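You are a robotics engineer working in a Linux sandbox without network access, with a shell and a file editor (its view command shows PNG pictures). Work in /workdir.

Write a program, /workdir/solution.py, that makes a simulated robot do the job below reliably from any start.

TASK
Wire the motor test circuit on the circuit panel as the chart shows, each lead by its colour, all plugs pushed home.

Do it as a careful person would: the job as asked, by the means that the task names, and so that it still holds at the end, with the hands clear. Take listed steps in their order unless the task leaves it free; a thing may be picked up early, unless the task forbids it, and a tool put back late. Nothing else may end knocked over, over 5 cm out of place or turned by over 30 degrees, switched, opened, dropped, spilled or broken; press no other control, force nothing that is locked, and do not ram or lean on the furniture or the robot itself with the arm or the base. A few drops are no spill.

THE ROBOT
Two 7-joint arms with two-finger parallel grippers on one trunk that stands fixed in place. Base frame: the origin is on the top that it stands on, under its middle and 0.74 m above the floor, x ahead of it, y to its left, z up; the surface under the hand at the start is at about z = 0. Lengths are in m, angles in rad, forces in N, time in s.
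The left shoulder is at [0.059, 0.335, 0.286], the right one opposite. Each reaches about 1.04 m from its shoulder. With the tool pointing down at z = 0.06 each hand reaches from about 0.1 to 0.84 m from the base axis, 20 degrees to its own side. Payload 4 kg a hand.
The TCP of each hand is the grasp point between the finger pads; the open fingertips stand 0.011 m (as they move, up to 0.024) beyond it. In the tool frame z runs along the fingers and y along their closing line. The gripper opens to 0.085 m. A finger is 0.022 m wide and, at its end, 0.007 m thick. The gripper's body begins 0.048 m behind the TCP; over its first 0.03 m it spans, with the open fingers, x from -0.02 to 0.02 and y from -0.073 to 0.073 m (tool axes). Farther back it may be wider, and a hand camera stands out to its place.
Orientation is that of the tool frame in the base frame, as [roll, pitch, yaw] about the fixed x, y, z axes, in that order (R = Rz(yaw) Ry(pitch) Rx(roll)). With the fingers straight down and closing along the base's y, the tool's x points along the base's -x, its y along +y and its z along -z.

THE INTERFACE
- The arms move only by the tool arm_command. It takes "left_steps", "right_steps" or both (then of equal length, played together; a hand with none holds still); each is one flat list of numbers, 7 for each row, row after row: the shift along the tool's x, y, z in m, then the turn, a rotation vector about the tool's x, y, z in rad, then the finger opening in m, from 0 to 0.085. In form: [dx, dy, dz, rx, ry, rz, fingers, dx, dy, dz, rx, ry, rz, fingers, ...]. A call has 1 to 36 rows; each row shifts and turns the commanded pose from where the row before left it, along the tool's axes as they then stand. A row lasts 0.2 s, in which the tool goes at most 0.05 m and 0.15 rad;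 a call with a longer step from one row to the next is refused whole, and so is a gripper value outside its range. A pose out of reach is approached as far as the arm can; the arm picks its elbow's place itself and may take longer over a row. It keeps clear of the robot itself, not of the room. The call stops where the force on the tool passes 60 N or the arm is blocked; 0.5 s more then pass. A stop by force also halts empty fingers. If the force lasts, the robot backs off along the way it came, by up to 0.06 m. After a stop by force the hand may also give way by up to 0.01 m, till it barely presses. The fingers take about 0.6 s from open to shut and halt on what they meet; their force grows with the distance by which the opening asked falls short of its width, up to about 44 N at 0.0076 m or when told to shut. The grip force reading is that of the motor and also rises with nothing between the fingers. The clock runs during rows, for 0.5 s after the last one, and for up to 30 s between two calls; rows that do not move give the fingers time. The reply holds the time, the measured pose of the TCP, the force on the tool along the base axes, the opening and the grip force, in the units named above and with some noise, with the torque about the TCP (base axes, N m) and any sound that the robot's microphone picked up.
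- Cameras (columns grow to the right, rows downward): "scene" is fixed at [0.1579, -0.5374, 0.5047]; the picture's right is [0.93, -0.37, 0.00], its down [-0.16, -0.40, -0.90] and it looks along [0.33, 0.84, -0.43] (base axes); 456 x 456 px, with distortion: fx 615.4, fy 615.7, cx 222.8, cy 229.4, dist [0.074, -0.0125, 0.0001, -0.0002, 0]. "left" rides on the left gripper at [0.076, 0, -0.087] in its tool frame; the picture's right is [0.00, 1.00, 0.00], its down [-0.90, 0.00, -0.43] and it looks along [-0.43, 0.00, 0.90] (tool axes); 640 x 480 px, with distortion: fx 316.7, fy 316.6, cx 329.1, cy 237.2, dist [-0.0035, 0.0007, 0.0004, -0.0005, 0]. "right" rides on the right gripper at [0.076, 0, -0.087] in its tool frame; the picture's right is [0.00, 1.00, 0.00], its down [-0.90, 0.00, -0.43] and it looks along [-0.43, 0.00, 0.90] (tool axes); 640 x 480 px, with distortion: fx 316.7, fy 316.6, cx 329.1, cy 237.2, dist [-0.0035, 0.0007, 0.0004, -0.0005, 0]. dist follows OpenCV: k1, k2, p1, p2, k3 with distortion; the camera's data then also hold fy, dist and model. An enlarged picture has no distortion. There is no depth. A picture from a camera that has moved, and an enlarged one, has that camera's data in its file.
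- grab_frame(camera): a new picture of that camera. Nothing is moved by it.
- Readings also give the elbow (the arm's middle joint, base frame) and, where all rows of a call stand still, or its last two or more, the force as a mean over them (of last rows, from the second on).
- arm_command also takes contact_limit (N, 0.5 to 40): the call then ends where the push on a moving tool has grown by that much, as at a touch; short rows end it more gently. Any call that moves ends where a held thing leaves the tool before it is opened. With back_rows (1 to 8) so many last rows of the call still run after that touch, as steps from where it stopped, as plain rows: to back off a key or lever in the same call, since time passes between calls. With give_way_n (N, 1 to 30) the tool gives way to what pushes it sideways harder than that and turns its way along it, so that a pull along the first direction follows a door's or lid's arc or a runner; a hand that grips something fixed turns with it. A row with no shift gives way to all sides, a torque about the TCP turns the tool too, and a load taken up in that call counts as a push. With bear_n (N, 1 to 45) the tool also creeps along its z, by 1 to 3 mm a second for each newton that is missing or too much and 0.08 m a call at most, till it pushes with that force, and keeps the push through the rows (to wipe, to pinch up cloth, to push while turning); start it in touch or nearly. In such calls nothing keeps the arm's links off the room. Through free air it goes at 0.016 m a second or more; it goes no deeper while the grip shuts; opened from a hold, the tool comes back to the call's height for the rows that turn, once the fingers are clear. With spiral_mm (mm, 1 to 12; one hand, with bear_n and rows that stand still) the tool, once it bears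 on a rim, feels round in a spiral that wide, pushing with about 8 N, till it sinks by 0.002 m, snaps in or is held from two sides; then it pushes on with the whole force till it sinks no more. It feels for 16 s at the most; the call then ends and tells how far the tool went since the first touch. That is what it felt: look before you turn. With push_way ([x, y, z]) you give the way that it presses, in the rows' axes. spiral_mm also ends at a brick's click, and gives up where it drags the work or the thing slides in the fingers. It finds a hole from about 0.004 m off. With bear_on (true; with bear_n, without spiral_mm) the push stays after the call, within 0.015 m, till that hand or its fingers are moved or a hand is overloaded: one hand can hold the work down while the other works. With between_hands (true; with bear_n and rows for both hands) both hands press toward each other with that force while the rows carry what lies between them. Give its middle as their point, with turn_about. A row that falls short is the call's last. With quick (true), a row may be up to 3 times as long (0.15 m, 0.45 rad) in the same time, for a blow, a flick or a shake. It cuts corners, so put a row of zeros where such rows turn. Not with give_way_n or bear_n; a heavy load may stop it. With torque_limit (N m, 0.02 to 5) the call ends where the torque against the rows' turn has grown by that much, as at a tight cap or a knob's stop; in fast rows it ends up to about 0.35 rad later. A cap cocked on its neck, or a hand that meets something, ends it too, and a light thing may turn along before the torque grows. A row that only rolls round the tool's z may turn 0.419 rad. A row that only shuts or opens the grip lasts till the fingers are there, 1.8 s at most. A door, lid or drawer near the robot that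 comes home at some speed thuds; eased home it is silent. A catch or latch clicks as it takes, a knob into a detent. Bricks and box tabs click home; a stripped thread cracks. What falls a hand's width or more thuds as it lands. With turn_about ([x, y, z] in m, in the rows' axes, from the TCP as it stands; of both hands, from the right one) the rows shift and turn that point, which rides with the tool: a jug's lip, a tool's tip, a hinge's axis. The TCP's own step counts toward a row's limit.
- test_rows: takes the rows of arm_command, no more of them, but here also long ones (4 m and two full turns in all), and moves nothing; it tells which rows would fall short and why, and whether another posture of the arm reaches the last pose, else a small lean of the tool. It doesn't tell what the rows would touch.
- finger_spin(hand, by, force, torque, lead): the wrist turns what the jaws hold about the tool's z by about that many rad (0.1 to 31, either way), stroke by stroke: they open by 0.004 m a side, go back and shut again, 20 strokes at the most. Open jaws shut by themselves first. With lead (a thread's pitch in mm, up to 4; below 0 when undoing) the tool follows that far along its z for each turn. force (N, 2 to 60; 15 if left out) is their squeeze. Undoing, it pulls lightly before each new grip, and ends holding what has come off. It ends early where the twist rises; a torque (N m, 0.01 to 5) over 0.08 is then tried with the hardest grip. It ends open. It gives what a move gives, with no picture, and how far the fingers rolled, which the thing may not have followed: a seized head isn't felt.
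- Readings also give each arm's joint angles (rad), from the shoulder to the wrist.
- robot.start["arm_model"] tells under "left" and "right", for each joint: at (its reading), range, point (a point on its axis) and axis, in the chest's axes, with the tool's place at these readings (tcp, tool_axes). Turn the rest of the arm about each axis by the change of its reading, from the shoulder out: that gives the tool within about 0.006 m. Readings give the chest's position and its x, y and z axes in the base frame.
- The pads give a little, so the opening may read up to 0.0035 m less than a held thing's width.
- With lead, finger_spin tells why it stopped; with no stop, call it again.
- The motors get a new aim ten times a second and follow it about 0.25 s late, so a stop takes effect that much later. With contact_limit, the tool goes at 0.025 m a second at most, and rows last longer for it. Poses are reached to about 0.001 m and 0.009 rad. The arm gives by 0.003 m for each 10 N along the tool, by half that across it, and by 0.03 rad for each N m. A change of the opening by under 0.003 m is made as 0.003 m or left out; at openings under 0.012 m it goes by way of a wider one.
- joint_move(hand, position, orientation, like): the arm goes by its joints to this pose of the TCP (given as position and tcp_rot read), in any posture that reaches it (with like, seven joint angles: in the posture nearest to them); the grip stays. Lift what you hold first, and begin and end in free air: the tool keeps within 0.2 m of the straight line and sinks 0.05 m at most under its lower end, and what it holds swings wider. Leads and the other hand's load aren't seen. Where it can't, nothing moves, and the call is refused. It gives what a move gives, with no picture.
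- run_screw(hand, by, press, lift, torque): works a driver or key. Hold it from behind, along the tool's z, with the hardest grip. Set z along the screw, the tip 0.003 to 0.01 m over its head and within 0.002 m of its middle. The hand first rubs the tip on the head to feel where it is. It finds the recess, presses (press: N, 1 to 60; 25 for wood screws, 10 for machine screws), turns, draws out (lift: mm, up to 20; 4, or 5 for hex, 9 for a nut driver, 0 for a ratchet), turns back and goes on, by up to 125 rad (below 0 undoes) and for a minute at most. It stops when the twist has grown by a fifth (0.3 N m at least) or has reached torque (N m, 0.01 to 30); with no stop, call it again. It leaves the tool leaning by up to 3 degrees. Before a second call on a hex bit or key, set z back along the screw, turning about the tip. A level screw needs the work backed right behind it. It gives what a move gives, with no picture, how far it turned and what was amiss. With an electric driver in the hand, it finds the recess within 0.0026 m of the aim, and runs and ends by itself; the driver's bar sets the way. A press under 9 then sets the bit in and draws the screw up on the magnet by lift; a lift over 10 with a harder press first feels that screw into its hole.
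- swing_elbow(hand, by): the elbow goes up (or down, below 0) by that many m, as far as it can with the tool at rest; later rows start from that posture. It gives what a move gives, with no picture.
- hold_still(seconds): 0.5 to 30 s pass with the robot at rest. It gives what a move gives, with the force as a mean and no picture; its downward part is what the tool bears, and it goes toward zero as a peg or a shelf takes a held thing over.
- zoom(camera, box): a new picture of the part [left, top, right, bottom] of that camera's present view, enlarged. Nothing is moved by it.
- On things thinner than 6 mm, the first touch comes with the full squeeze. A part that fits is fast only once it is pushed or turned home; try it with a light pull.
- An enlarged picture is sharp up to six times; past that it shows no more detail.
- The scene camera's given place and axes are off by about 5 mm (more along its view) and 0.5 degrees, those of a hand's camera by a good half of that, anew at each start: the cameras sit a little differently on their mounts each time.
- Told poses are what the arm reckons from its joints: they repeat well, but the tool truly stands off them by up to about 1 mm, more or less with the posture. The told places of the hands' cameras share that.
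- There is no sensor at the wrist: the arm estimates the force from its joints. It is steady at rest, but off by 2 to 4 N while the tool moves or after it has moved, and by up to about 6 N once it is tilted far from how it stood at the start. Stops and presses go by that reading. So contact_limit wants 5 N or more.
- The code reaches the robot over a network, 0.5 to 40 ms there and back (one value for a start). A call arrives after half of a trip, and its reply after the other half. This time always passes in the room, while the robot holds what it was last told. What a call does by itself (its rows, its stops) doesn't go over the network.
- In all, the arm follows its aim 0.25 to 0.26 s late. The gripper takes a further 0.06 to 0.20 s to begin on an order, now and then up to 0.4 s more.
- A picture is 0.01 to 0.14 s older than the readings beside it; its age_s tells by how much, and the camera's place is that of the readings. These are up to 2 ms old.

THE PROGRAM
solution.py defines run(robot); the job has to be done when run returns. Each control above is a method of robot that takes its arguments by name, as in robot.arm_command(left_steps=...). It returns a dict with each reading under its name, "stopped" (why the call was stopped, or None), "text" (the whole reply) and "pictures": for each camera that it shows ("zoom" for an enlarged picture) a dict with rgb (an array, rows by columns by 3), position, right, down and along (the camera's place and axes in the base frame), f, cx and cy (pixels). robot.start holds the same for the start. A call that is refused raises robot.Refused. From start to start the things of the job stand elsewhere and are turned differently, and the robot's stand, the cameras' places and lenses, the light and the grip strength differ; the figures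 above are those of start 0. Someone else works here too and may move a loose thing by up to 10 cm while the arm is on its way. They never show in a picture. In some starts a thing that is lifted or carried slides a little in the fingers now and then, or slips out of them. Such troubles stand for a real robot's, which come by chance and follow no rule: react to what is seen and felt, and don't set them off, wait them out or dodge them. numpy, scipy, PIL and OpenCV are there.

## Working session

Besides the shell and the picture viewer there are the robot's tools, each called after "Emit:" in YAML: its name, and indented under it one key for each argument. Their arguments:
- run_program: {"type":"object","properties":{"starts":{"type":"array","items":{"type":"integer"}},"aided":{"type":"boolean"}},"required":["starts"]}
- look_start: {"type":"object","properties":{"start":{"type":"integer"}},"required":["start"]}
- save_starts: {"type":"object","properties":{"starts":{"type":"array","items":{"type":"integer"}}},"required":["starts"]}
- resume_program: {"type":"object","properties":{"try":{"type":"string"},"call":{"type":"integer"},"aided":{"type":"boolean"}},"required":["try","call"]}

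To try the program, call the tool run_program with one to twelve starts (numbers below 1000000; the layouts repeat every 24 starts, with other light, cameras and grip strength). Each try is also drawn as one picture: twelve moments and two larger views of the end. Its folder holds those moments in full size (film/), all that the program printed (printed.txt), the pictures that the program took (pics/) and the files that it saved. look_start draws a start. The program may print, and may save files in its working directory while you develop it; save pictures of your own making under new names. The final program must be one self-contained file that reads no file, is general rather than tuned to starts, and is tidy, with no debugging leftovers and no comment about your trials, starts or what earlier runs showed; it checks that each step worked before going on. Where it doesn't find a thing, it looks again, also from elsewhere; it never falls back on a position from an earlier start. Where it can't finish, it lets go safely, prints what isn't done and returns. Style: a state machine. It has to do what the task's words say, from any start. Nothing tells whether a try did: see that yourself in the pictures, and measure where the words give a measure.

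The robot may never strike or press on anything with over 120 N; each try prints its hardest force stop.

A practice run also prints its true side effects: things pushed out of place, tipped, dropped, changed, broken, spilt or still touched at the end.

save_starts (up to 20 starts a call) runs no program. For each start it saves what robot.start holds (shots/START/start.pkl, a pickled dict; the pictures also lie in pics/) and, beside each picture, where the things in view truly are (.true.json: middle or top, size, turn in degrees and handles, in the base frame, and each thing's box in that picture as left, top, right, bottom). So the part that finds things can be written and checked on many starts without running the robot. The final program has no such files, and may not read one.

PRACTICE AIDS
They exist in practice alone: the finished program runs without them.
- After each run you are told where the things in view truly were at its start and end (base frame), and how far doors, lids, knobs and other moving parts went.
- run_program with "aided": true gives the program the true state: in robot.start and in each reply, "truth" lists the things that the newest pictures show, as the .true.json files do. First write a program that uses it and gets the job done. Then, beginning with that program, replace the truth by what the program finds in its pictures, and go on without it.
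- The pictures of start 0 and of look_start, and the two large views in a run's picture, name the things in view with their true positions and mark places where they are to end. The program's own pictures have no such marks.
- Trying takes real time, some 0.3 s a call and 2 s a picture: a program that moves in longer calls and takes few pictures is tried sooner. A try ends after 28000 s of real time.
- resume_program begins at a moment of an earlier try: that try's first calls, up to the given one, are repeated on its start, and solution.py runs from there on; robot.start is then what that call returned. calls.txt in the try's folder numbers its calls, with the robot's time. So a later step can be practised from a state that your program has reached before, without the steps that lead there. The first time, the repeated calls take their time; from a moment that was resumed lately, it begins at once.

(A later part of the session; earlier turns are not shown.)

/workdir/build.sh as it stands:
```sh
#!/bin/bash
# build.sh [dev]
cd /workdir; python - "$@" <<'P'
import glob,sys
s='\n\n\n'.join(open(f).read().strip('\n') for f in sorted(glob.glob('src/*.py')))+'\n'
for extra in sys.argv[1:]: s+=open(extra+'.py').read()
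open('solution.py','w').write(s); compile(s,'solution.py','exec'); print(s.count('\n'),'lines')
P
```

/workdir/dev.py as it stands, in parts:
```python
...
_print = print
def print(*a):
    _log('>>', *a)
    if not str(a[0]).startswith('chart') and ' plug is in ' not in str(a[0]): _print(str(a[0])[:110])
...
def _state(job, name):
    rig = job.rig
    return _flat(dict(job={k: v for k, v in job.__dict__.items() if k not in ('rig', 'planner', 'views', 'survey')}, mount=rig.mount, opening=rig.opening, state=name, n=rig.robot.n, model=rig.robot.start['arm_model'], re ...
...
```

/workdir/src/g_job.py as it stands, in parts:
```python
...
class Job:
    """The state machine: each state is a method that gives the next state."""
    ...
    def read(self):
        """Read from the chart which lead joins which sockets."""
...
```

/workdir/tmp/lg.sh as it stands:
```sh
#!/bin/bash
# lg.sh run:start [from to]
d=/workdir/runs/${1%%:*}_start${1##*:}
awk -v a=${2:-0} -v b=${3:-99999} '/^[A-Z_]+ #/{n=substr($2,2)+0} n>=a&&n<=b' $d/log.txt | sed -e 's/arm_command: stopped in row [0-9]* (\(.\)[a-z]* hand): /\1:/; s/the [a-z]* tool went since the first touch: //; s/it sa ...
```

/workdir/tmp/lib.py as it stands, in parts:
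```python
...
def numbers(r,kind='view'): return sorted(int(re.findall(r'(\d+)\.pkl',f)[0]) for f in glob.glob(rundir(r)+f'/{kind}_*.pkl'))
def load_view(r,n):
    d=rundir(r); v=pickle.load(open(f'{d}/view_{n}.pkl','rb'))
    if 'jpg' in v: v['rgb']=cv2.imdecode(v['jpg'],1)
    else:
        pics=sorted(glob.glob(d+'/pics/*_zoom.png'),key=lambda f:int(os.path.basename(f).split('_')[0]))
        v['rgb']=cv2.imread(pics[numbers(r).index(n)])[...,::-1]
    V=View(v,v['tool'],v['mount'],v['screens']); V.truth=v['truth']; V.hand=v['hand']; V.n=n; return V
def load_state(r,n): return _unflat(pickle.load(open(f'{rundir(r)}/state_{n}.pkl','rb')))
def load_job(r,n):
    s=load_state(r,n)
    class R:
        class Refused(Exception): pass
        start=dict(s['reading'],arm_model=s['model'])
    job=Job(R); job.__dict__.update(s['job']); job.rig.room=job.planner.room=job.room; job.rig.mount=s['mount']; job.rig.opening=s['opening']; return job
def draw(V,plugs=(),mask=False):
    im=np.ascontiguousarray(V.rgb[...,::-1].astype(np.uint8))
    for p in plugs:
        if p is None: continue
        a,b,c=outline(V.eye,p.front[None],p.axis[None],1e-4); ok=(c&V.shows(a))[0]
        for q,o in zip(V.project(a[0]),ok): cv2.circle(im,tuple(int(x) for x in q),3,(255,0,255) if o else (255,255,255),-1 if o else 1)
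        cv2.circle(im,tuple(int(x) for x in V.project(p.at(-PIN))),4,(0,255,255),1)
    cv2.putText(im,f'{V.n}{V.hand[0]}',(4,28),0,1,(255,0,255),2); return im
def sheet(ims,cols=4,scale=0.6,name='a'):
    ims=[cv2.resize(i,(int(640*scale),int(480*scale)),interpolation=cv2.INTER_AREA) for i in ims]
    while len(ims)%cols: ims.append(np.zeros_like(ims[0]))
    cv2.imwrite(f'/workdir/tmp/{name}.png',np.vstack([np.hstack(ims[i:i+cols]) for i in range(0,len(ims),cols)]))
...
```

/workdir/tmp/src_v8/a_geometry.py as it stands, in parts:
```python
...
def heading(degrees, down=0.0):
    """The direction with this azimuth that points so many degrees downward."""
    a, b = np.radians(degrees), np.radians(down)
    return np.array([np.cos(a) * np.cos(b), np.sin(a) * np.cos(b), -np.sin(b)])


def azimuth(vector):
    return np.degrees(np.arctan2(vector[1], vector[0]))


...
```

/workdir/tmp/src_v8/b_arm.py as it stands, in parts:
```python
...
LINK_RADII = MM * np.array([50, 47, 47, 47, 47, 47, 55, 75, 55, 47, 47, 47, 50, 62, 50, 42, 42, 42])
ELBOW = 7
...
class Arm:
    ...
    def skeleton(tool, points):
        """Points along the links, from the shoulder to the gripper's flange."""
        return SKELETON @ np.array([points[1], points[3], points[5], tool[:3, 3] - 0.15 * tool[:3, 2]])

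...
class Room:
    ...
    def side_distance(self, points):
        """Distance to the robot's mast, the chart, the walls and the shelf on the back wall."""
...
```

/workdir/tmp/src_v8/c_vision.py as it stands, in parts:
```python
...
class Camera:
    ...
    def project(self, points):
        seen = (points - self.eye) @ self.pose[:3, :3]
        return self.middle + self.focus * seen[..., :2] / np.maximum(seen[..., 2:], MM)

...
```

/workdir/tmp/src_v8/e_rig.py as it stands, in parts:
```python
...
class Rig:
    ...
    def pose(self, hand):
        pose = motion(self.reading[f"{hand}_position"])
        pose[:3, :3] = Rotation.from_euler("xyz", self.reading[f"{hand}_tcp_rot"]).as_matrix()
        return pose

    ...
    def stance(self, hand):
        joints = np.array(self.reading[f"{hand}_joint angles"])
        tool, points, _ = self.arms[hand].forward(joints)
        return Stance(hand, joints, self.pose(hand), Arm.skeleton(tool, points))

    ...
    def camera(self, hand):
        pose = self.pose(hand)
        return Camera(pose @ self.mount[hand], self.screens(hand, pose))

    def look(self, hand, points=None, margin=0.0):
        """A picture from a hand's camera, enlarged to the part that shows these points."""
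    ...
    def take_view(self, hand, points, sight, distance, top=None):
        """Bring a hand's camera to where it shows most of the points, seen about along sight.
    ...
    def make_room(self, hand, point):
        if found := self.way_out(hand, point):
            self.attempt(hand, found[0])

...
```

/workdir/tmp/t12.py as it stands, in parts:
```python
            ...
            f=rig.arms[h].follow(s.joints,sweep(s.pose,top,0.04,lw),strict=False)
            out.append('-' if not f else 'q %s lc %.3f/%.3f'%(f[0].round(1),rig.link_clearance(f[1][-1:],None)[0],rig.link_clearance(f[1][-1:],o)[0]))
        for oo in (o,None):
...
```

View /workdir/tmp/a.png

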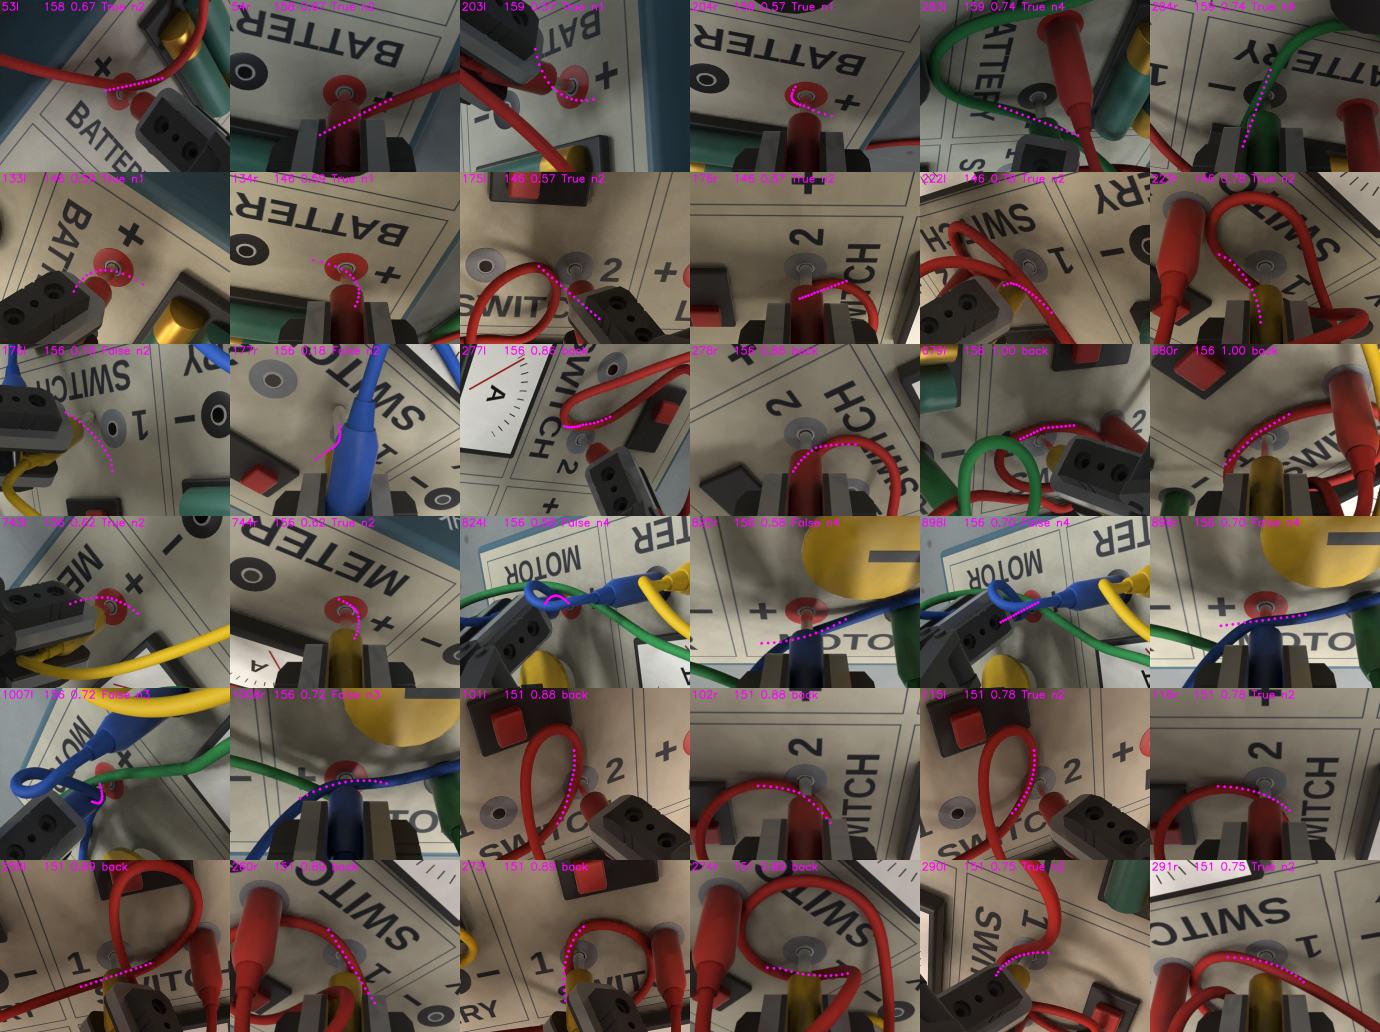

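```bash
cd /workdir; python - <<'E'
import glob,re
import numpy as np
hs=[]
for f in sorted(glob.glob('runs/03*_start*/log.txt')):
    L=open(f).read().split('\n')
    for i,l in enumerate(L):
        m=re.match(r'   home True n(\d) \[(.*?)\]',l)
        if m:
            h=float(m.group(2).split()[-1]); hs.append((int(m.group(1)),h))
            if h>1.9:
                held=[x for x in L[max(0,i-14):i] if x.startswith('   held [')][-1:]
                pr=[x for x in L[max(0,i-8):i] if 'probe' in x][-1:]
                print(f[5:18],l[:40],'|',re.sub(r'.* m ','m ',held[0])[:48] if held else '',pr)
hs=np.array(hs)
for n in (1,2,3,4): print(n,(hs[:,0]==n).sum(),np.percentile(hs[hs[:,0]==n,1],[5,50,95]))
E
```

```text
030_start35/l    home True n2 [ 0.4 -0.3  3.1] F [2.2  | m 0.57 w 10.8 err [ 0.1 -0.1  0.2] tilt 88/1 ['   probe 0.5 0.1 11.9']
031_start45/l    home True n3 [-0.4  0.   2.8] F [4.3  | m 0.46 w 10.8 err [-0.1 -0.4  0.1] tilt 90/0 ['   probe 0.0 -0.6 12.4']
031_start59/l    home True n2 [ 0.4 -0.1  2.3] F [1.7  | m 0.74 w 10.9 err [0.  0.4 0.5] tilt 89/1 ['   probe -1.2 -0.0 12.3']
032_start34/l    home True n1 [-0.1  0.1  2. ] F [-0.5 | m 0.62 w 10.7 err [0.3 1.  0.9] tilt 88/1 ['   probe 0.6 0.1 12.4']
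032_start34/l    home True n1 [ 0.5 -0.1  2.3] F [2.8  | m 0.59 w 10.7 err [0.6 0.1 1.8] tilt 88/2 ['   probe 0.4 0.2 12.6']
032_start34/l    home True n1 [0.4 0.2 2.6] F [-0.5  0 | m 0.69 w 10.7 err [0.2 0.1 1. ] tilt 89/1 ['   probe 0.4 0.4 12.5']
032_start41/l    home True n1 [-0.3 -0.6  3.1] F [0.2  | m 0.51 w 10.7 err [-0.2 -0.4  1.2] tilt 86/4 ['   probe 0.8 0.3 12.4']
032_start53/l    home True n1 [ 0.3 -0.2  2. ] F [1.7  | m 0.73 w 10.8 err [1.3 0.2 0.6] tilt 86/4 ['   probe -0.3 -0.2 12.0']
032_start76/l    home True n2 [0.6 0.  2.1] F [ 0.6 -0 | m 0.62 w 10.9 err [ 0.5 -0.   2.4] tilt 85/3 ['   probe 1.1 0.1 12.9']
032_start76/l    home True n1 [-0.3 -0.3  2.7] F [-1.2 | m 0.69 w 10.9 err [ 0.3 -1.1  0.4] tilt 86/4 ['   probe -0.2 0.5 12.5']
032_start82/l    home True n1 [-0.8 -0.3  2.4] F [ 2.3 | m 0.61 w 10.8 err [-1.3 -0.9  0.9] tilt 89/2 ['   probe 0.6 0.1 12.6']
032_start82/l    home True n1 [-1.1 -0.4  2.2] F [ 2.5 | m 0.60 w 10.8 err [-0.8 -0.8  1.1] tilt 89/1 ['   probe 0.9 0.2 12.7']
032_start82/l    home True n2 [ 0.8 -0.4  2.2] F [2.4  | m 0.62 w 10.8 err [ 0.7 -0.8  2.3] tilt 88/3 ['   probe -0.1 -0.2 12.9']
032_start82/l    home True n2 [-0.1  0.1  2.1] F [-1.2 | m 0.63 w 10.8 err [-0.1  0.4  1.1] tilt 89/2 ['   probe 0.0 -0.1 12.5']
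032_start95/l    home True n1 [0.2 0.2 2.2] F [-0.8  1 | m 0.76 w 10.9 err [ 0.3 -1.1  1.2] tilt 87/3 ['   probe -0.2 0.4 12.9']
038_start148/    home True n1 [0.4 0.2 2.2] F [2.1 1.7 | m 0.55 w 10.8 err [-0.6 -0.8  1.2] tilt 88/2 ['   probe 0.4 -0.1 12.5']
038_start148/    home True n1 [-0.5 -0.1  2.3] F [2.4  | m 0.50 w 10.8 err [-0.8 -0.6  0.6] tilt 88/2 ['   probe 0.2 0.3 12.1']
038_start149/    home True n1 [ 0.4 -0.2  2.3] F [-0.3 | m 0.74 w 10.8 err [-0.1  0.2  1.7] tilt 89/1 ['   probe -0.2 0.1 12.6']
1 83 [0.3 1.2 2.3]
2 226 [-2.675  0.5    1.675]
3 19 [-4.62 -0.1   1.72]
4 2 [-5.455 -3.25  -1.045]
```

```bash
cd /workdir; export OMP_NUM_THREADS=1 OPENBLAS_NUM_THREADS=1; W=500 tmp/lg.sh 038:148 140 215;  W=500 tmp/lg.sh 038:167 130 340 | cut -c1-300; W=400 tmp/lg.sh 038:165 | grep -B3 -A3 "cannot meet"; grep -n "class Room" -A80 src/*.py | cut -d- -f3- | head -100
```

```text
HAND_OVER#147 | meet (-60, 20) | held a91 d1 m 0.51 err [-1.4 2.6 0.4]
INSERT#158 | no view right | no view right | held not seen | no view right | no view right | held not seen | no view right | no view right | held not seen | no view right | no view right | held not seen | no view right | no view right | held not seen | cpu 16 |>> insert: the yellow plug did not go into SWITCH 1
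LAY_DOWN#180
WATCH#187 | yellow SWITCH 1 [0.33 0.212 0.006] az 160 el 0 m 0.61 ('left', 1, 0, 0, 0, 0.007) True
APPROACH#193 | [0.33 0.213 0.006] az 160 el 0 m 0.57 err [ 0.6 0.4 -0.5]
HAND_OVER#199 | meet (0, 20) | held a89 d1 m 0.71 err [ 0.5 -1.9 -0. ]
INSERT#209 | held a21 d0 m 0.64 err [-0.3 0.4 0.3] | p12.2 | sleeve None #219 | snap | home True n2 [ 0.6 -0.1 0.6]


APPROACH#132 | [0.319 0.229 0.006] az -175 el 0 m 0.60 err [ 0.6 0.6 -0.5]
HAND_OVER#140 | meet (0, 20) | held a87 d3 m 0.60 err [ 1.5 -0.5 0.9]
INSERT#150 | held a25 d5 m 0.80 err [-0. 0.7 0.2] | p12.3 | sleeve None #160 | snap | home True n2 [ 0.9 -0.1 0.3]
WATCH#166 | yellow METER + [0.327 0.144 0.006] az 100 el 0 m 0.60 ('left', 1, 0, 0, 0, 0.007) True
APPROACH#172 | [0.327 0.143 0.006] az 97 el -18 m 0.57 err [-0.3 0.2 0.3]
HAND_OVER#181 | meet (0, 20) | held a79 d1 m 0.63 err [ 0.9 -0.4 -0.3]
INSERT#191 | wind 86 | held a18 d3 m 0.77 err [0. 0.4 0.3] | p12.1 | sleeve None #201 | snap | home True n2 [ 0.4 -0.8 0.3]
WATCH#207 | red BATTERY + [0.308 0.315 0.006] az -150 el 0 m 0.75 ('left', 1, 0, -8, 0, 0.007) True
APPROACH#212 | [0.309 0.315 0.006] az -150 el 0 m 0.68 err [ 0.2 0.2 -0.5]
HAND_OVER#220 | meet (0, 20) | held a89 d1 m 0.67 err [ 0.5 -1.1 -0.1]
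INSERT#229 | held a22 d2 m 0.57 err [-0.2 0.5 1.2] | p12.3 | sleeve None #239 | snap | home True n2 [0.3 0.4 1. ]
WATCH#245 | red SWITCH 2 [0.193 0.166 0.006] az 122 el 0 m 0.67 ('left', 1, 10, 0, 10, 0.007) True
APPROACH#250 | [0.194 0.166 0.006] az 122 el 0 m 0.57 err [ 0.6 -0.6 -0.5]
HAND_OVER#257 | meet (0, 20) | held a79 d1 m 0.62 err [ 0.4 -0.8 0.5]
INSERT#268 | wind 0 | held a13 d2 m 0.73 err [ 0.9 -1.3 0.7] | p12.3 | sleeve None #278 | snap | home True n2 [-0.4 0. 0.8]
WATCH#284 | unroll right [ 1.9 0.3 1.9 2.2 -0.6 1.2 -1.3] [ 1. 0.1 0.3 2.1 -0. 1. -2.3] | green BATTERY - [0.349 0.089 0.006] az 176 el 0 m 0.62 ('left', 1, 0, 0, 0, 0.007) True
APPROACH#290 | [0.35 0.089 0.006] az 176 el 0 m 0.56 err [ 0.4 0.5 -0.5]
HAND_OVER#298 | meet (-60, 10) | held a91 d1 m 0.64 err [ 0.5 -2.1 0.8]
INSERT#309 |>> insert: the green plug did not go into BATTERY -
RECOVER#310 | panel? [261.4 -98.6] -88.3
LAY_DOWN#313
WATCH#322 | green BATTERY - [0.404 0.174 0.006] az 48 el 0 m 0.63 ('left', 1, 0, 0, 0, 0.007) True
APPROACH#329 | [0.405 0.174 0.006] az 48 el 0 m 0.53 err [-0.8 -0.4 -0.5]
HAND_OVER#335 | meet (0, 20) | held a87 d3 m 0.53 err [ 1.2 -1.2 1.1]

SHOVE#316 |>> shove: the fingers did not shut on the green plug alone
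WATCH#322 | green BATTERY - [0.343 0.419 0.006] az 179 el 0 m 0.56 ('left', 1, 20, 8, -10, 0.007) True
APPROACH#327 | [0.342 0.419 0.006] az 178 el 0 m 0.55 err [ 1.9 0.1 -0.5]
HAND_OVER#333 | meet (0, 10) | held a69 d1 m 0.62 err [ 0.7 -1.1 -1.3] | cpu 16 |>> hand_over: the hands cannot meet
RECOVER#339 | panel? [257.1 156. ] -99.1
LAY_DOWN#344
WATCH#349 | green BATTERY - [0.289 0.425 0.006] az 155 el 0 m 0.53 ('left', 1, 10, 0, 0, 0.007) True
src/b_arm.py:158:class Room:
    """What is known of the things that the robot has to keep clear of."""
    panel: np.ndarray = None
    chart: np.ndarray = None
    labels: list = None
    walls: dict = field(default_factory=dict)

    def socket(self, name):
        return place(self.panel, SOCKETS[name])

    def screens(self):
        """The panel and the chart as boxes that hide things from a camera."""
        boxes = ((self.panel, np.eye(4), PANEL_BOX - 0.002 * UP),
                 (self.chart, CHART_FACE, np.array([[[-0.21, 0, -0.01], [0.21, CHART_LENGTH, -0.002]]])))
        return [(pose @ face, box) for pose, face, box in boxes if pose is not None]

    def wall_distance(self, name, points):
        normal, offset = self.walls[name]
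        return offset - points @ normal

    def ground_distance(self, points):
        """Distance to the table and the panel."""
        distance = points[..., 2]
        if self.panel is not None and distance.min() < 0.14:
            local = place(inverse(self.panel), points)
            distance = np.minimum(distance, box_distance(local, PANEL_BOX))
            distance = np.minimum(distance, box_distance(local, PART_BOXES) - 0.0015)
        return distance

    def chart_distance(self, points):
        local = place(inverse(self.chart @ CHART_FACE), points)
        above = points[..., 2] - CHART_LENGTH * np.sin(CHART_SLOPE)
        return np.max([local[..., 2], np.abs(local[..., 0]) - CHART_WIDTH / 2, above], axis=0)

    def side_distance(self, points):
        """Distance to the robot's mast, the chart, the walls and the shelf on the back wall."""
        distances = [segment_distance(points, np.zeros(3), np.array([-0.13, 0, 1.0])) - 0.06]
        distances += [self.wall_distance(name, points) for name in self.walls]
        if self.chart is not None:
            distances.append(self.chart_distance(points))
        if len(self.walls) == 2:
            beyond = np.array([self.wall_distance("back", points) - 0.31, 0.63 - points[..., 2],
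                               0.52 - self.wall_distance("left", points)])
            distances.append(np.linalg.norm(np.maximum(beyond, 0), axis=0) + np.minimum(beyond.max(0), 0))
        return np.min(distances, axis=0)
```

```bash
cd /workdir; export OMP_NUM_THREADS=1 OPENBLAS_NUM_THREADS=1; python - <<'E'
exec(open('/workdir/tmp/lib.py').read())
j=load_job('038:164',393); print(j.room.walls)
st=j.rig.stance('right'); print(st.skeleton, LINK_RADII, ELBOW, j.room.side_distance(st.skeleton)-LINK_RADII)
j=load_job('038:164',390); st=j.rig.stance('right'); print(st.joints, st.skeleton[ELBOW], j.room.side_distance(st.skeleton)-LINK_RADII)
E
grep -h -A1 "^  joints" runs/0[23]*/log.txt | grep -v "^--" | cut -c1-220 | tail -30; ls runs/038_start164/film
```

```text
{'left': (array([-0.009,  1.   , -0.   ]), np.float64(0.6870935400852526)), 'back': (array([ 1.   ,  0.009, -0.   ]), np.float64(0.6730000000000002))}
[[ 0.06  -0.335  0.286]
 [ 0.088 -0.335  0.34 ]
 [ 0.115 -0.334  0.393]
 [ 0.142 -0.333  0.447]
 [ 0.169 -0.332  0.5  ]
 [ 0.196 -0.332  0.554]
 [ 0.223 -0.331  0.608]
 [ 0.25  -0.33   0.661]
 [ 0.242 -0.291  0.627]
 [ 0.233 -0.253  0.593]
 [ 0.224 -0.214  0.558]
 [ 0.215 -0.176  0.524]
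 [ 0.206 -0.137  0.49 ]
 [ 0.198 -0.098  0.456]
 [ 0.199 -0.086  0.418]
 [ 0.2   -0.074  0.38 ]
 [ 0.201 -0.062  0.342]
 [ 0.202 -0.05   0.303]] [0.05  0.047 0.047 0.047 0.047 0.047 0.055 0.075 0.055 0.047 0.047 0.047 0.05  0.062 0.05  0.042 0.042 0.042] 7 [0.239 0.252 0.265 0.242 0.189 0.139 0.089 0.041 0.069 0.091 0.111 0.136 0.161 0.151 0.155 0.156 0.149 0.143]
[ 0.552  0.585 -0.737  2.269  1.117  0.281  2.494] [ 0.259 -0.216  0.639] [0.239 0.237 0.237 0.241 0.191 0.14  0.086 0.031 0.066 0.101 0.136 0.174 0.165 0.131 0.135 0.136 0.13  0.124]
  joints [-1.491, -0.01, -0.197, 1.963, -0.325, 1.726, -1.707] [0.068, 0.522, -0.654, 2.398, 1.21, -0.459, -0.3] [0.0539, 0.325, 0.7069] [0.266, -0.323, 0.653]
  #545 arm_command: stopped in row 8 (right hand): the arm was blocked; the comm []
  joints [-0.124, 0.552, -0.557, 2.288, -1.194, 0.833, -0.703] [1.71, 0.529, 1.395, 2.255, -0.714, 1.162, -0.098] [0.2751, 0.3628, 0.646] [0.04, -0.113, 0.6461]
  #48 arm_command: stopped in row 9 (left hand): the arm was blocked (upper arm []
  joints [-0.223, 0.452, 0.572, 1.363, -0.243, 1.395, -2.349] [0.401, 0.621, -1.025, 1.243, 0.585, 1.529, 1.784] [0.241, 0.378, 0.663] [0.2849, -0.244, 0.6312]
  #5 arm_command: stopped in row 3 (right hand): the arm was blocked; the comm []
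  joints [-0.11, 0.934, -0.929, 1.51, 0.012, 1.566, 0.169] [0.026, 0.517, -1.367, 2.267, 0.845, 0.597, 2.752] [0.3919, 0.374, 0.5399] [0.2631, -0.3351, 0.6548]
  #392 arm_command: stopped in row 9 (right hand): the arm was blocked (upper ar []
  joints [-0.11, 0.934, -0.929, 1.51, 0.01, 1.566, 0.169] [0.052, 0.483, -1.295, 2.265, 0.81, 0.557, 2.798] [0.3919, 0.374, 0.5399] [0.2501, -0.3299, 0.661]
  #393 arm_command: stopped in row 3 (right hand): the arm was blocked (upper ar []
00_0s.png
01_32s.png
02_75s.png
03_101s.png
04_133s.png
05_168s.png
06_236s.png
07_294s.png
08_365s.png
09_456s.png
10_627s.png
11_730s.png
```

```bash
cd /workdir; export OMP_NUM_THREADS=1 OPENBLAS_NUM_THREADS=1; python - <<'E'
exec(open('/workdir/tmp/lib.py').read())
rows=[]
for d in sorted(glob.glob('/workdir/runs/0[23]*_start*')):
    r=os.path.basename(d).replace('_start',':')
    try:
        S=numbers(r,'state'); s=load_state(r,S[-1]); w=s['job']['room'].walls
        rows.append((int(r.split(':')[1])%24,r,round(float(w['back'][1]),3),round(azimuth(w['back'][0]),1),round(float(w['left'][1]),3)))
    except Exception as e: pass
rows.sort()
import collections
by=collections.defaultdict(list)
for l,r,b,a,f in rows: by[l].append('%.3f/%.3f'%(b,f))
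for l in by: print(l,' '.join(by[l]))
E
grep -l "blocked" runs/0[23]*/log.txt; python - <<'E'
import cv2,numpy as np
a=cv2.imread('/workdir/runs/038_start164/film/11_730s.png'); b=cv2.imread('/workdir/runs/038_start164/film/00_0s.png'); print(a.shape)
cv2.imwrite('/workdir/tmp/a.png',np.hstack([a,b]))
E
```

```text
0 0.709/0.695
1 0.655/0.750
2 0.709/0.696 0.712/0.698
3 0.712/0.683
4 0.658/0.443 0.652/0.447 0.667/0.445 0.664/0.443
5 0.664/0.441 0.661/0.440 0.661/0.442
6 0.679/0.732
7 0.718/0.681 0.718/0.681 0.715/0.693
8 0.715/0.694 0.703/0.690
9 0.712/0.795
10 0.658/0.448 0.655/0.444 0.670/0.448 0.658/0.451
11 0.658/0.441 0.658/0.441 0.658/0.441 0.658/0.442 0.661/0.442
12 0.715/0.699 0.709/0.701 0.709/0.694
13 0.670/0.742 0.655/0.738 0.667/0.739
14 0.709/0.695 0.712/0.691
15 0.709/0.688 0.709/0.691 0.721/0.694
16 0.664/0.735 0.661/0.741 0.661/0.741
17 0.670/0.737 0.652/0.737
18 0.712/0.693 0.715/0.690
19 0.715/0.689 0.721/0.693
20 0.655/0.695 0.673/0.687
21 0.658/0.743 0.667/0.744 0.664/0.738 0.661/0.745
22 0.712/0.795 0.709/0.792
23 0.664/0.440 0.664/0.440 0.664/0.440 0.628/0.438 0.664/0.446 0.655/0.441
runs/021_start21/log.txt
runs/024_start47/log.txt
runs/038_start159/log.txt
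runs/038_start164/log.txt
(400, 640, 3)
```

View /workdir/tmp/a.png

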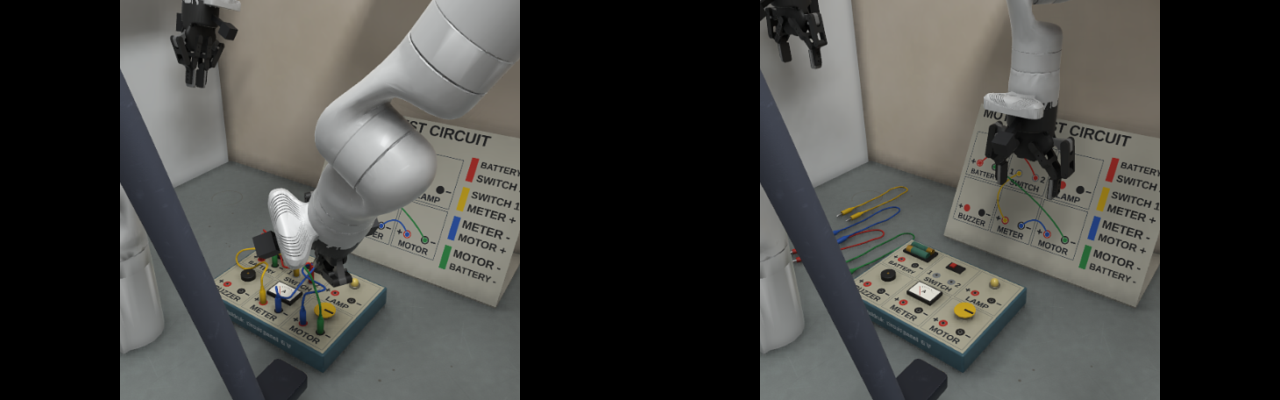

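```bash
cd /workdir; export OMP_NUM_THREADS=1 OPENBLAS_NUM_THREADS=1; head -14 runs/038_start159/log.txt | cut -c1-250; head -12 runs/038_start159/calls.txt; cat tmp/mv.py; python tmp/mv.py 038:159 0 9; sed -n 1,156p src/b_arm.py
```

```text
SURVEY #0 t=0
SEEK_CHART #4 t=3
  joints [-0.223, 0.452, 0.572, 1.363, -0.243, 1.395, -2.349] [0.401, 0.621, -1.025, 1.243, 0.585, 1.529, 1.784] [0.241, 0.378, 0.663] [0.2849, -0.244, 0.6312]
  #5 arm_command: stopped in row 3 (right hand): the arm was blocked; the comm []
   GAVE UP right
   no view right
   make room right
CALIBRATE #9 t=14
   make room left
   make room right
   cal rms 0.038 [12, 12, 11, 12, 12, 12]
READ #24 t=48
>> chart: red BATTERY + to SWITCH 2; yellow SWITCH 1 to METER +; green BATTERY - to MOTOR -; blue METER - to MOTOR +
WATCH #26 t=53
1 1.6 s arm_command
2 3.1 s arm_command
3 3.1 s zoom
4 3.3 s zoom
5 6.8 s arm_command
6 7.8 s arm_command
7 10.7 s arm_command
8 13.5 s arm_command
9 13.5 s zoom
10 18.2 s arm_command
11 22.2 s arm_command
12 22.2 s zoom
import pickle,numpy as np,sys
exec(open('/workdir/tmp/lib.py').read())
f=open(rundir(sys.argv[1])+'/moves.pkl','rb')
while True:
    try: m=pickle.load(f)
    except EOFError: break
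    if int(sys.argv[2])<=m[0]<=int(sys.argv[3]):
        a,b=m[3],m[4][-1]; print(m[0],m[1],'from',a[:3,3],'z',a[:3,2].round(1),'cam %.0f'%azimuth(a[:3,0]),'to',b[:3,3],'z',b[:3,2].round(1),'cam %.0f'%azimuth(b[:3,0]),len(m[4]),m[6] and m[6][:60] or '')
5 right from [0.37  0.068 0.309] z [ 0.  0. -1.] cam 180 to [0.355 0.061 0.421] z [ 0.6  0.1 -0.8] cam 173 7 stopped in row 3 (right hand): the arm was blocked; the comm
7 right from [0.371 0.069 0.309] z [ 0.  0. -1.] cam 180 to [ 0.36  -0.268  0.22 ] z [-0.  0. -1.] cam 180 10 
8 left from [0.463 0.593 0.297] z [ 0.  0. -1.] cam 180 to [0.377 0.282 0.415] z [ 0.5 -0.3 -0.8] cam -167 10 
# ---------------------------------------------------------------- the robot's body and the room

CAMERA = frame((0.0756, 0, -0.0865), (-0.4304, 0, 0.9026), np.array([0.0, 1.0, 0.0]))
FINGER_BOXES = 4


def gripper_boxes(opening):
    """The gripper in tool axes; the first boxes are the fingers."""
    half, spread = opening / 2 / MM, 0.13 * (opening / MM - 11)
    boxes = [((-x, min(side * (half + inner), side * (half + outer)), back),
              (x, max(side * (half + inner), side * (half + outer)), front))
             for x, inner, outer, back, front in
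             ((11, 0, 7, -13.5, 24), (8, 7, 14, -13.5, 18), (14, 0, 30, -35, -13.5))
             for side in (-1, 1)]
    boxes += [((-17, -53 - spread, -50), (17, 53 + spread, -35)),
              ((-17, -63 - spread, -75), (17, 63 + spread, -50)),
              ((-20, -43, -100), (20, 43, -48)), ((-38, -38, -170), (38, 38, -100)),
              ((-53, -17, -118), (-30, 17, -82)), ((61, -14, -114), (97, 14, -82)),
              ((30, -45, -163), (76, 45, -133))]
    return np.array(boxes) * MM


NARROW = 0.021
HAND_BOXES = gripper_boxes(NARROW)
FINGER_POINTS = box_points(HAND_BOXES[:FINGER_BOXES], 0.011)
HAND_POINTS = box_points(HAND_BOXES[FINGER_BOXES:], 0.045)
# How far each of these points has to stay from the table and the panel.
MARGINS = np.r_[np.full(len(FINGER_POINTS), 0.0005), np.where(HAND_POINTS[:, 2] > -0.02, 0.002, 0.008)]
# The arm's thickness at the points of its skeleton; the elbow and the wrist stand out.
LINK_RADII = MM * np.array([50, 47, 47, 47, 47, 47, 55, 75, 55, 47, 47, 47, 50, 62, 50, 42, 42, 42])
ELBOW = 7
KNOTS = [0, ELBOW, 13, 17]
SKELETON = np.column_stack([np.interp(np.arange(18), KNOTS, knot) for knot in np.eye(4)])


class Arm:
    """The kinematics of one arm."""

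    def __init__(self, model, chest):
        self.at = np.array(model["at"])
        self.low, self.high = np.array(model["range"]).T
        self.points = place(chest, model["point"])
        self.axes = unit(np.array(model["axis"]) @ chest[:3, :3].T)
        x, _, z = np.array(model["tool_axes"])
        self.tool = chest @ frame(model["tcp"], z, x)
        self.skew = np.cross(self.axes[:, None], -np.eye(3))
        self.skew_twice = self.skew @ self.skew

    def forward(self, joints):
        """The tool's pose, and a point on each joint's axis and that axis."""
        change = (joints - self.at)[:, None, None]
        links = np.tile(np.eye(4), (8, 1, 1))
        links[1:, :3, :3] += np.sin(change) * self.skew + (1 - np.cos(change)) * self.skew_twice
        links[1:, :3, 3] = self.points - (links[1:, :3, :3] @ self.points[..., None])[..., 0]
        for index in range(2, 8):
            links[index] = links[index - 1] @ links[index]
        turns = links[:7, :3, :3]
        points = (turns @ self.points[..., None])[..., 0] + links[:7, :3, 3]
        return links[7] @ self.tool, points, (turns @ self.axes[..., None])[..., 0]

    @staticmethod
    def jacobian(tool, points, axes):
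        arms = tool[:3, 3] - points
        sway = axes[:, [1, 2, 0]] * arms[:, [2, 0, 1]] - axes[:, [2, 0, 1]] * arms[:, [1, 2, 0]]
        return np.hstack([sway, axes]).T

    def follow(self, joints, poses, strict=True):
        """The last joint angles and the skeletons along these poses; None if the arm can't.

        Unless strict, only the last pose has to be reached.
        """
        skeletons = []
        tool, points, axes = self.forward(joints)
        margin = min(0.07, (joints - self.low).min() - 0.01, (self.high - joints).min() - 0.01)
        for pose in poses:
            before = joints
            for _ in range(2 + (pose is poses[-1])):
                error = np.concatenate([pose[:3, 3] - tool[:3, 3],
                                        cv2.Rodrigues(pose[:3, :3] @ tool[:3, :3].T)[0].ravel()])
                jacobian = self.jacobian(tool, points, axes)
                joints = joints + jacobian.T @ np.linalg.solve(jacobian @ jacobian.T + 1e-5 * np.eye(6), error)
                tool, points, axes = self.forward(joints)
            if (strict or pose is poses[-1]) and (
                    np.linalg.norm(pose[:3, 3] - tool[:3, 3]) > MM or joints[3] < 0.3
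                    or strict and np.abs(joints - before).max() > 0.6
                    or (joints < self.low + margin).any() or (joints > self.high - margin).any()):
                return None
            skeletons.append(self.skeleton(tool, points))
        return joints, np.array(skeletons)

    def swing(self, joints):
        """The skeletons while the elbow goes up as far as it can with the tool at rest."""
        rest, skeletons = self.forward(joints)[0], []
        for _ in range(40):
            tool, points, axes = self.forward(joints)
            idle = np.linalg.svd(self.jacobian(tool, points, axes))[2][-1]
            rise = np.cross(axes[:3], points[3] - points[:3])[:, 2] @ idle[:3]
            if abs(rise) < 0.012 or not (followed := self.follow(joints + 0.08 * np.sign(rise) * idle, [rest])):
                break
            joints = followed[0]
            if (joints < self.low + 0.1).any() or (joints > self.high - 0.1).any():
                break
            skeletons.append(followed[1][0])
        return np.array(skeletons)

    def unrolled(self, pose):
        """The joint angles that hold the tool at a pose with no link rolled round, or None."""
        wrist = pose[:3, 3] - 0.31 * pose[:3, 2]
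        seed = np.array([np.radians(azimuth(wrist - self.points[1])), 0.3, 0, 1.8, 0, 1, 0])
        followed = self.follow(seed, sweep(self.forward(seed)[0], pose), strict=False)
        return followed[0] if followed and self.roll(followed[0]) < 0.9 else None

    @staticmethod
    def is_flipped(joints):
        """Whether the forearm is rolled round so far that the wrist has little range left."""
        return abs(joints[4]) > (1.6 if joints[5] < 0.1 else 2.45)

    @classmethod
    def roll(cls, joints):
        """How far the upper arm is rolled round or laid back, or the forearm flipped; over 1 it hampers the arm."""
        return max(abs(joints[2]), -1.5 * joints[1], 2 * cls.is_flipped(joints))

    @staticmethod
    def skeleton(tool, points):
        """Points along the links, from the shoulder to the gripper's flange."""
        return SKELETON @ np.array([points[1], points[3], points[5], tool[:3, 3] - 0.15 * tool[:3, 2]])

    def within_reach(self, poses):
        wrists = poses[..., :3, 3] - 0.31 * poses[..., :3, 2]
        return np.abs(np.linalg.norm(wrists - self.points[1], axis=-1) - 0.488) < 0.232


@dataclass
class Stance:
    """How an arm stands."""
    hand: str
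    joints: np.ndarray
    pose: np.ndarray
    skeleton: np.ndarray

    def screens(self):
        """The arm's links as boxes that hide things from a camera."""
        knots = self.skeleton[KNOTS]
        return [(frame(a, b - a, UP), np.array([[[-0.045, -0.045, 0], [0.045, 0.045, np.linalg.norm(b - a)]]]))
                for a, b in zip(knots, knots[1:])]


PANEL_BOX = np.array([[[*-PANEL_HALF, -0.1], [*PANEL_HALF, FACE]]])
# The parts on the panel as middle, half size and height; three boxes stand for the round motor.
PART_BOXES = np.array([[(x - a, y - b, 0), (x + a, y + b, FACE + height)] for x, y, a, b, height in MM * np.array(
    [(-86, 68, 31, 17, 15), (0, 68, 16, 10, 10), (86, 68, 9, 9, 16), (-86, -24, 13, 13, 8.5), (0, -24, 27, 18, 6),
     (86, -24, 17, 9, 11.5), (86, -24, 9, 17, 11.5), (86, -24, 13.5, 13.5, 11.5)])])
CHART_FACE = motion(turn=(CHART_SLOPE, 0, 0))
PANEL_FACE = motion(FACE * UP)
```

```bash
cd /workdir; cat > expD.py <<'E'

def _shelf(self):
    rig, room = self.rig, self.room
    b, l = room.walls['back'][1], room.walls['left'][1]
    rig.make_room('right', np.array([0.5, 0.2, 0.3]))
    for target, sight, dist in (((b - 0.25, l - 0.55, 0.65), heading(-45, -20), 0.35), ((b - 0.25, l - 0.55, 0.65), heading(-80, -10), 0.35),
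                                ((b - 0.25, l - 0.6, 0.65), heading(-60, -45), 0.4), ((b - 0.2, l - 0.8, 0.6), heading(-65, -15), 0.55), ((b - 0.25, l - 0.55, 0.65), heading(-60, 5), 0.3)):
        pts = np.array(target) + 0.05 * np.array([[1, 0, 0], [-1, 0, 0], [0, 1, 0], [0, -1, 0]])
        ok = rig.take_view('left', pts, sight, dist); _print(ok, rig.camera('left').eye)
        rig.look('left')
    pts = np.array([[b, l - y, 0] for y in (0.0, 0.1, 0.2, 0.3)] + [[b - 0.2, l, 0]])
    for s in (heading(10, 50), heading(40, 45)):
        _print(rig.take_view('left', pts, s, 0.35)); rig.look('left')
    _pickle.dump(_state(self, 'end'), open('state_999.pkl', 'wb'))
    return None
_shelf.__name__ = 'read'
Job.read = _shelf
E
./build.sh dev expD
```

```text
2664 lines
```

Emit:
run_program:
  starts: [164,159]
  aided: true

```text
start 164: the program ran to its end; ended at 70 s after 36 calls; force stops 0; side effects: none; picture: runs/039_start164/film.png
truly, at the start (base frame, m): red patch lead middle [0.319, 0.422, 0.002]; red plug middle [0.228, 0.484, 0.006], turned -115.0 degrees; red plug middle [0.213, 0.454, 0.006], turned -116.0 degrees; yellow patch lead middle [0.505, 0.494, 0.002]; yellow plug middle [0.398, 0.52, 0.006], turned -95.0 degrees; yellow plug middle [0.395, 0.486, 0.006], turned -95.0 degrees; blue patch lead middle [0.413, 0.442, 0.003]; blue plug middle [0.307, 0.473, 0.006], turned -97.0 degrees; blue plug middle [0.303, 0.438, 0.006], turned -95.0 degrees; green patch lead middle [0.338, 0.341, 0.002]; green plug middle [0.233, 0.374, 0.006], turned -99.0 degrees; green plug middle [0.228, 0.34, 0.006], turned -99.0 degrees; wiring chart middle [0.551, 0.058, 0.133], turned -89.0 degrees; circuit panel middle [0.261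, 0.147, 0.028], turned -91.0 degrees
truly, at the end (base frame, m): red patch lead middle [0.319, 0.422, 0.002]; red plug middle [0.228, 0.484, 0.006], turned -115.0 degrees; red plug middle [0.213, 0.454, 0.006], turned -116.0 degrees; yellow patch lead middle [0.505, 0.494, 0.002]; yellow plug middle [0.398, 0.52, 0.006], turned -95.0 degrees; yellow plug middle [0.395, 0.486, 0.006], turned -95.0 degrees; blue patch lead middle [0.413, 0.442, 0.003]; blue plug middle [0.307, 0.473, 0.006], turned -97.0 degrees; blue plug middle [0.303, 0.438, 0.006], turned -95.0 degrees; green patch lead middle [0.338, 0.341, 0.002]; green plug middle [0.233, 0.374, 0.006], turned -99.0 degrees; green plug middle [0.228, 0.34, 0.006], turned -99.0 degrees; teal t-shirt middle [0.282, -0.457, 0.044], its own corners (two of the hem, then the upper outer ends) [[0.274, -0.363, 0.004], [0.302, -0.467, 0.002], [0.154, -0.376, 0.012], [0.342, -0.388, 0.001]], the middle of its top edge [0.25, -0.568, 0.004], 12% lying open
True [0.195 0.37  0.527]
True [0.278 0.452 0.596]
True [0.21  0.409 0.546]
True [0.252 0.371 0.457]
True [0.277 0.398 0.675]
True
True
not done: the chart was not read, and no lead is wired
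t=70 calls=36

start 159: the program ran to its end; ended at 87 s after 42 calls; force stops 0; side effects: none; picture: runs/039_start159/film.png
truly, at the start (base frame, m): red patch lead middle [0.393, 0.597, 0.002]; red plug middle [0.285, 0.575, 0.006], turned -70.0 degrees; red plug middle [0.296, 0.543, 0.006], turned -70.0 degrees; yellow patch lead middle [0.362, 0.322, 0.002]; yellow plug middle [0.271, 0.385, 0.006], turned -116.0 degrees; yellow plug middle [0.256, 0.354, 0.006], turned -116.0 degrees; blue patch lead middle [0.579, 0.451, 0.002]; blue plug middle [0.469, 0.461, 0.006], turned -87.0 degrees; blue plug middle [0.471, 0.427, 0.006], turned -87.0 degrees; green patch lead middle [0.573, 0.359, 0.002]; green plug middle [0.462, 0.364, 0.006], turned -84.0 degrees; green plug middle [0.466, 0.33, 0.006], turned -84.0 degrees; circuit panel middle [0.304, 0.165, 0.028], turned -96.0 degrees; wiring chart middle [0.591, 0.087, 0.133], turned -86.0 degrees
truly, at the end (base frame, m): red patch lead middle [0.393, 0.597, 0.002]; red plug middle [0.285, 0.575, 0.006], turned -70.0 degrees; red plug middle [0.296, 0.543, 0.006], turned -70.0 degrees; yellow patch lead middle [0.362, 0.322, 0.002]; yellow plug middle [0.271, 0.385, 0.006], turned -116.0 degrees; yellow plug middle [0.256, 0.354, 0.006], turned -116.0 degrees; blue patch lead middle [0.579, 0.451, 0.002]; blue plug middle [0.469, 0.461, 0.006], turned -87.0 degrees; blue plug middle [0.471, 0.427, 0.006], turned -87.0 degrees; green patch lead middle [0.573, 0.359, 0.002]; green plug middle [0.462, 0.364, 0.006], turned -84.0 degrees; green plug middle [0.466, 0.33, 0.006], turned -84.0 degrees; teal t-shirt middle [0.332, -0.457, 0.044], its own corners (two of the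 hem, then the upper outer ends) [[0.324, -0.363, 0.004], [0.352, -0.468, 0.002], [0.204, -0.376, 0.012], [0.392, -0.388, 0.001]], the middle of its top edge [0.3, -0.568, 0.004], 12% lying open; wiring chart middle [0.591, 0.087, 0.133], turned -86.0 degrees
True [0.235 0.376 0.531]
True [0.32  0.457 0.596]
True [0.251 0.414 0.545]
True [0.235 0.366 0.59 ]
True [0.319 0.402 0.677]
True
True
not done: the chart was not read, and no lead is wired
t=87 calls=42
```

```bash
cd /workdir; export OMP_NUM_THREADS=1 OPENBLAS_NUM_THREADS=1; cat runs/039_start159/log.txt | head -8 | cut -c1-200; cat > tmp/t85.py <<'E'
exec(open('/workdir/tmp/lib.py').read())
r=sys.argv[1]; j=load_job(r,999); w=j.room.walls; print(w); ims=[]
def corner(db,dl,z):
    A=np.array([w['back'][0][:2],w['left'][0][:2]]); return np.r_[np.linalg.solve(A,[w['back'][1]-db,w['left'][1]-dl]),z]
for n in numbers(r)[-7:]:
    v=load_view(r,n); im=draw(v)
    for a,b in (((0.31,0.52,0.63),(0.31,1.1,0.63)),((0.31,0.52,0.63),(0,0.52,0.63)),((0.31,0.52,0.63),(0.31,0.52,0.8)),((0,0,0),(0,0.5,0)),((0,0,0),(0.4,0,0))):
        P=np.linspace(corner(*a),corner(*b),30)
        for p,q in zip(P,v.project(P)):
            if (p-v.eye)@v.pose[:3,2]>0.03 and np.abs(q).max()<2000: cv2.circle(im,tuple(int(x) for x in q),2,(255,0,255),-1)
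    ims.append(im)
sheet(ims,3,0.72)
E
python tmp/t85.py 039:164
```

```text
SURVEY #0 t=0
SEEK_CHART #4 t=3
  joints [-0.223, 0.452, 0.572, 1.363, -0.243, 1.395, -2.349] [0.396, 0.614, -1.028, 1.255, 0.586, 1.515, 1.784] [0.241, 0.378, 0.663] [0.2829, -0.246, 0.6332]
  #5 arm_command: stopped in row 3 (right hand): the arm was blocked; the comm []
   GAVE UP right
   no view right
   make room right
CALIBRATE #9 t=13
{'left': (array([-0.009,  1.   , -0.   ]), np.float64(0.6870935400852526)), 'back': (array([ 1.   ,  0.009, -0.   ]), np.float64(0.6730000000000002))}
```

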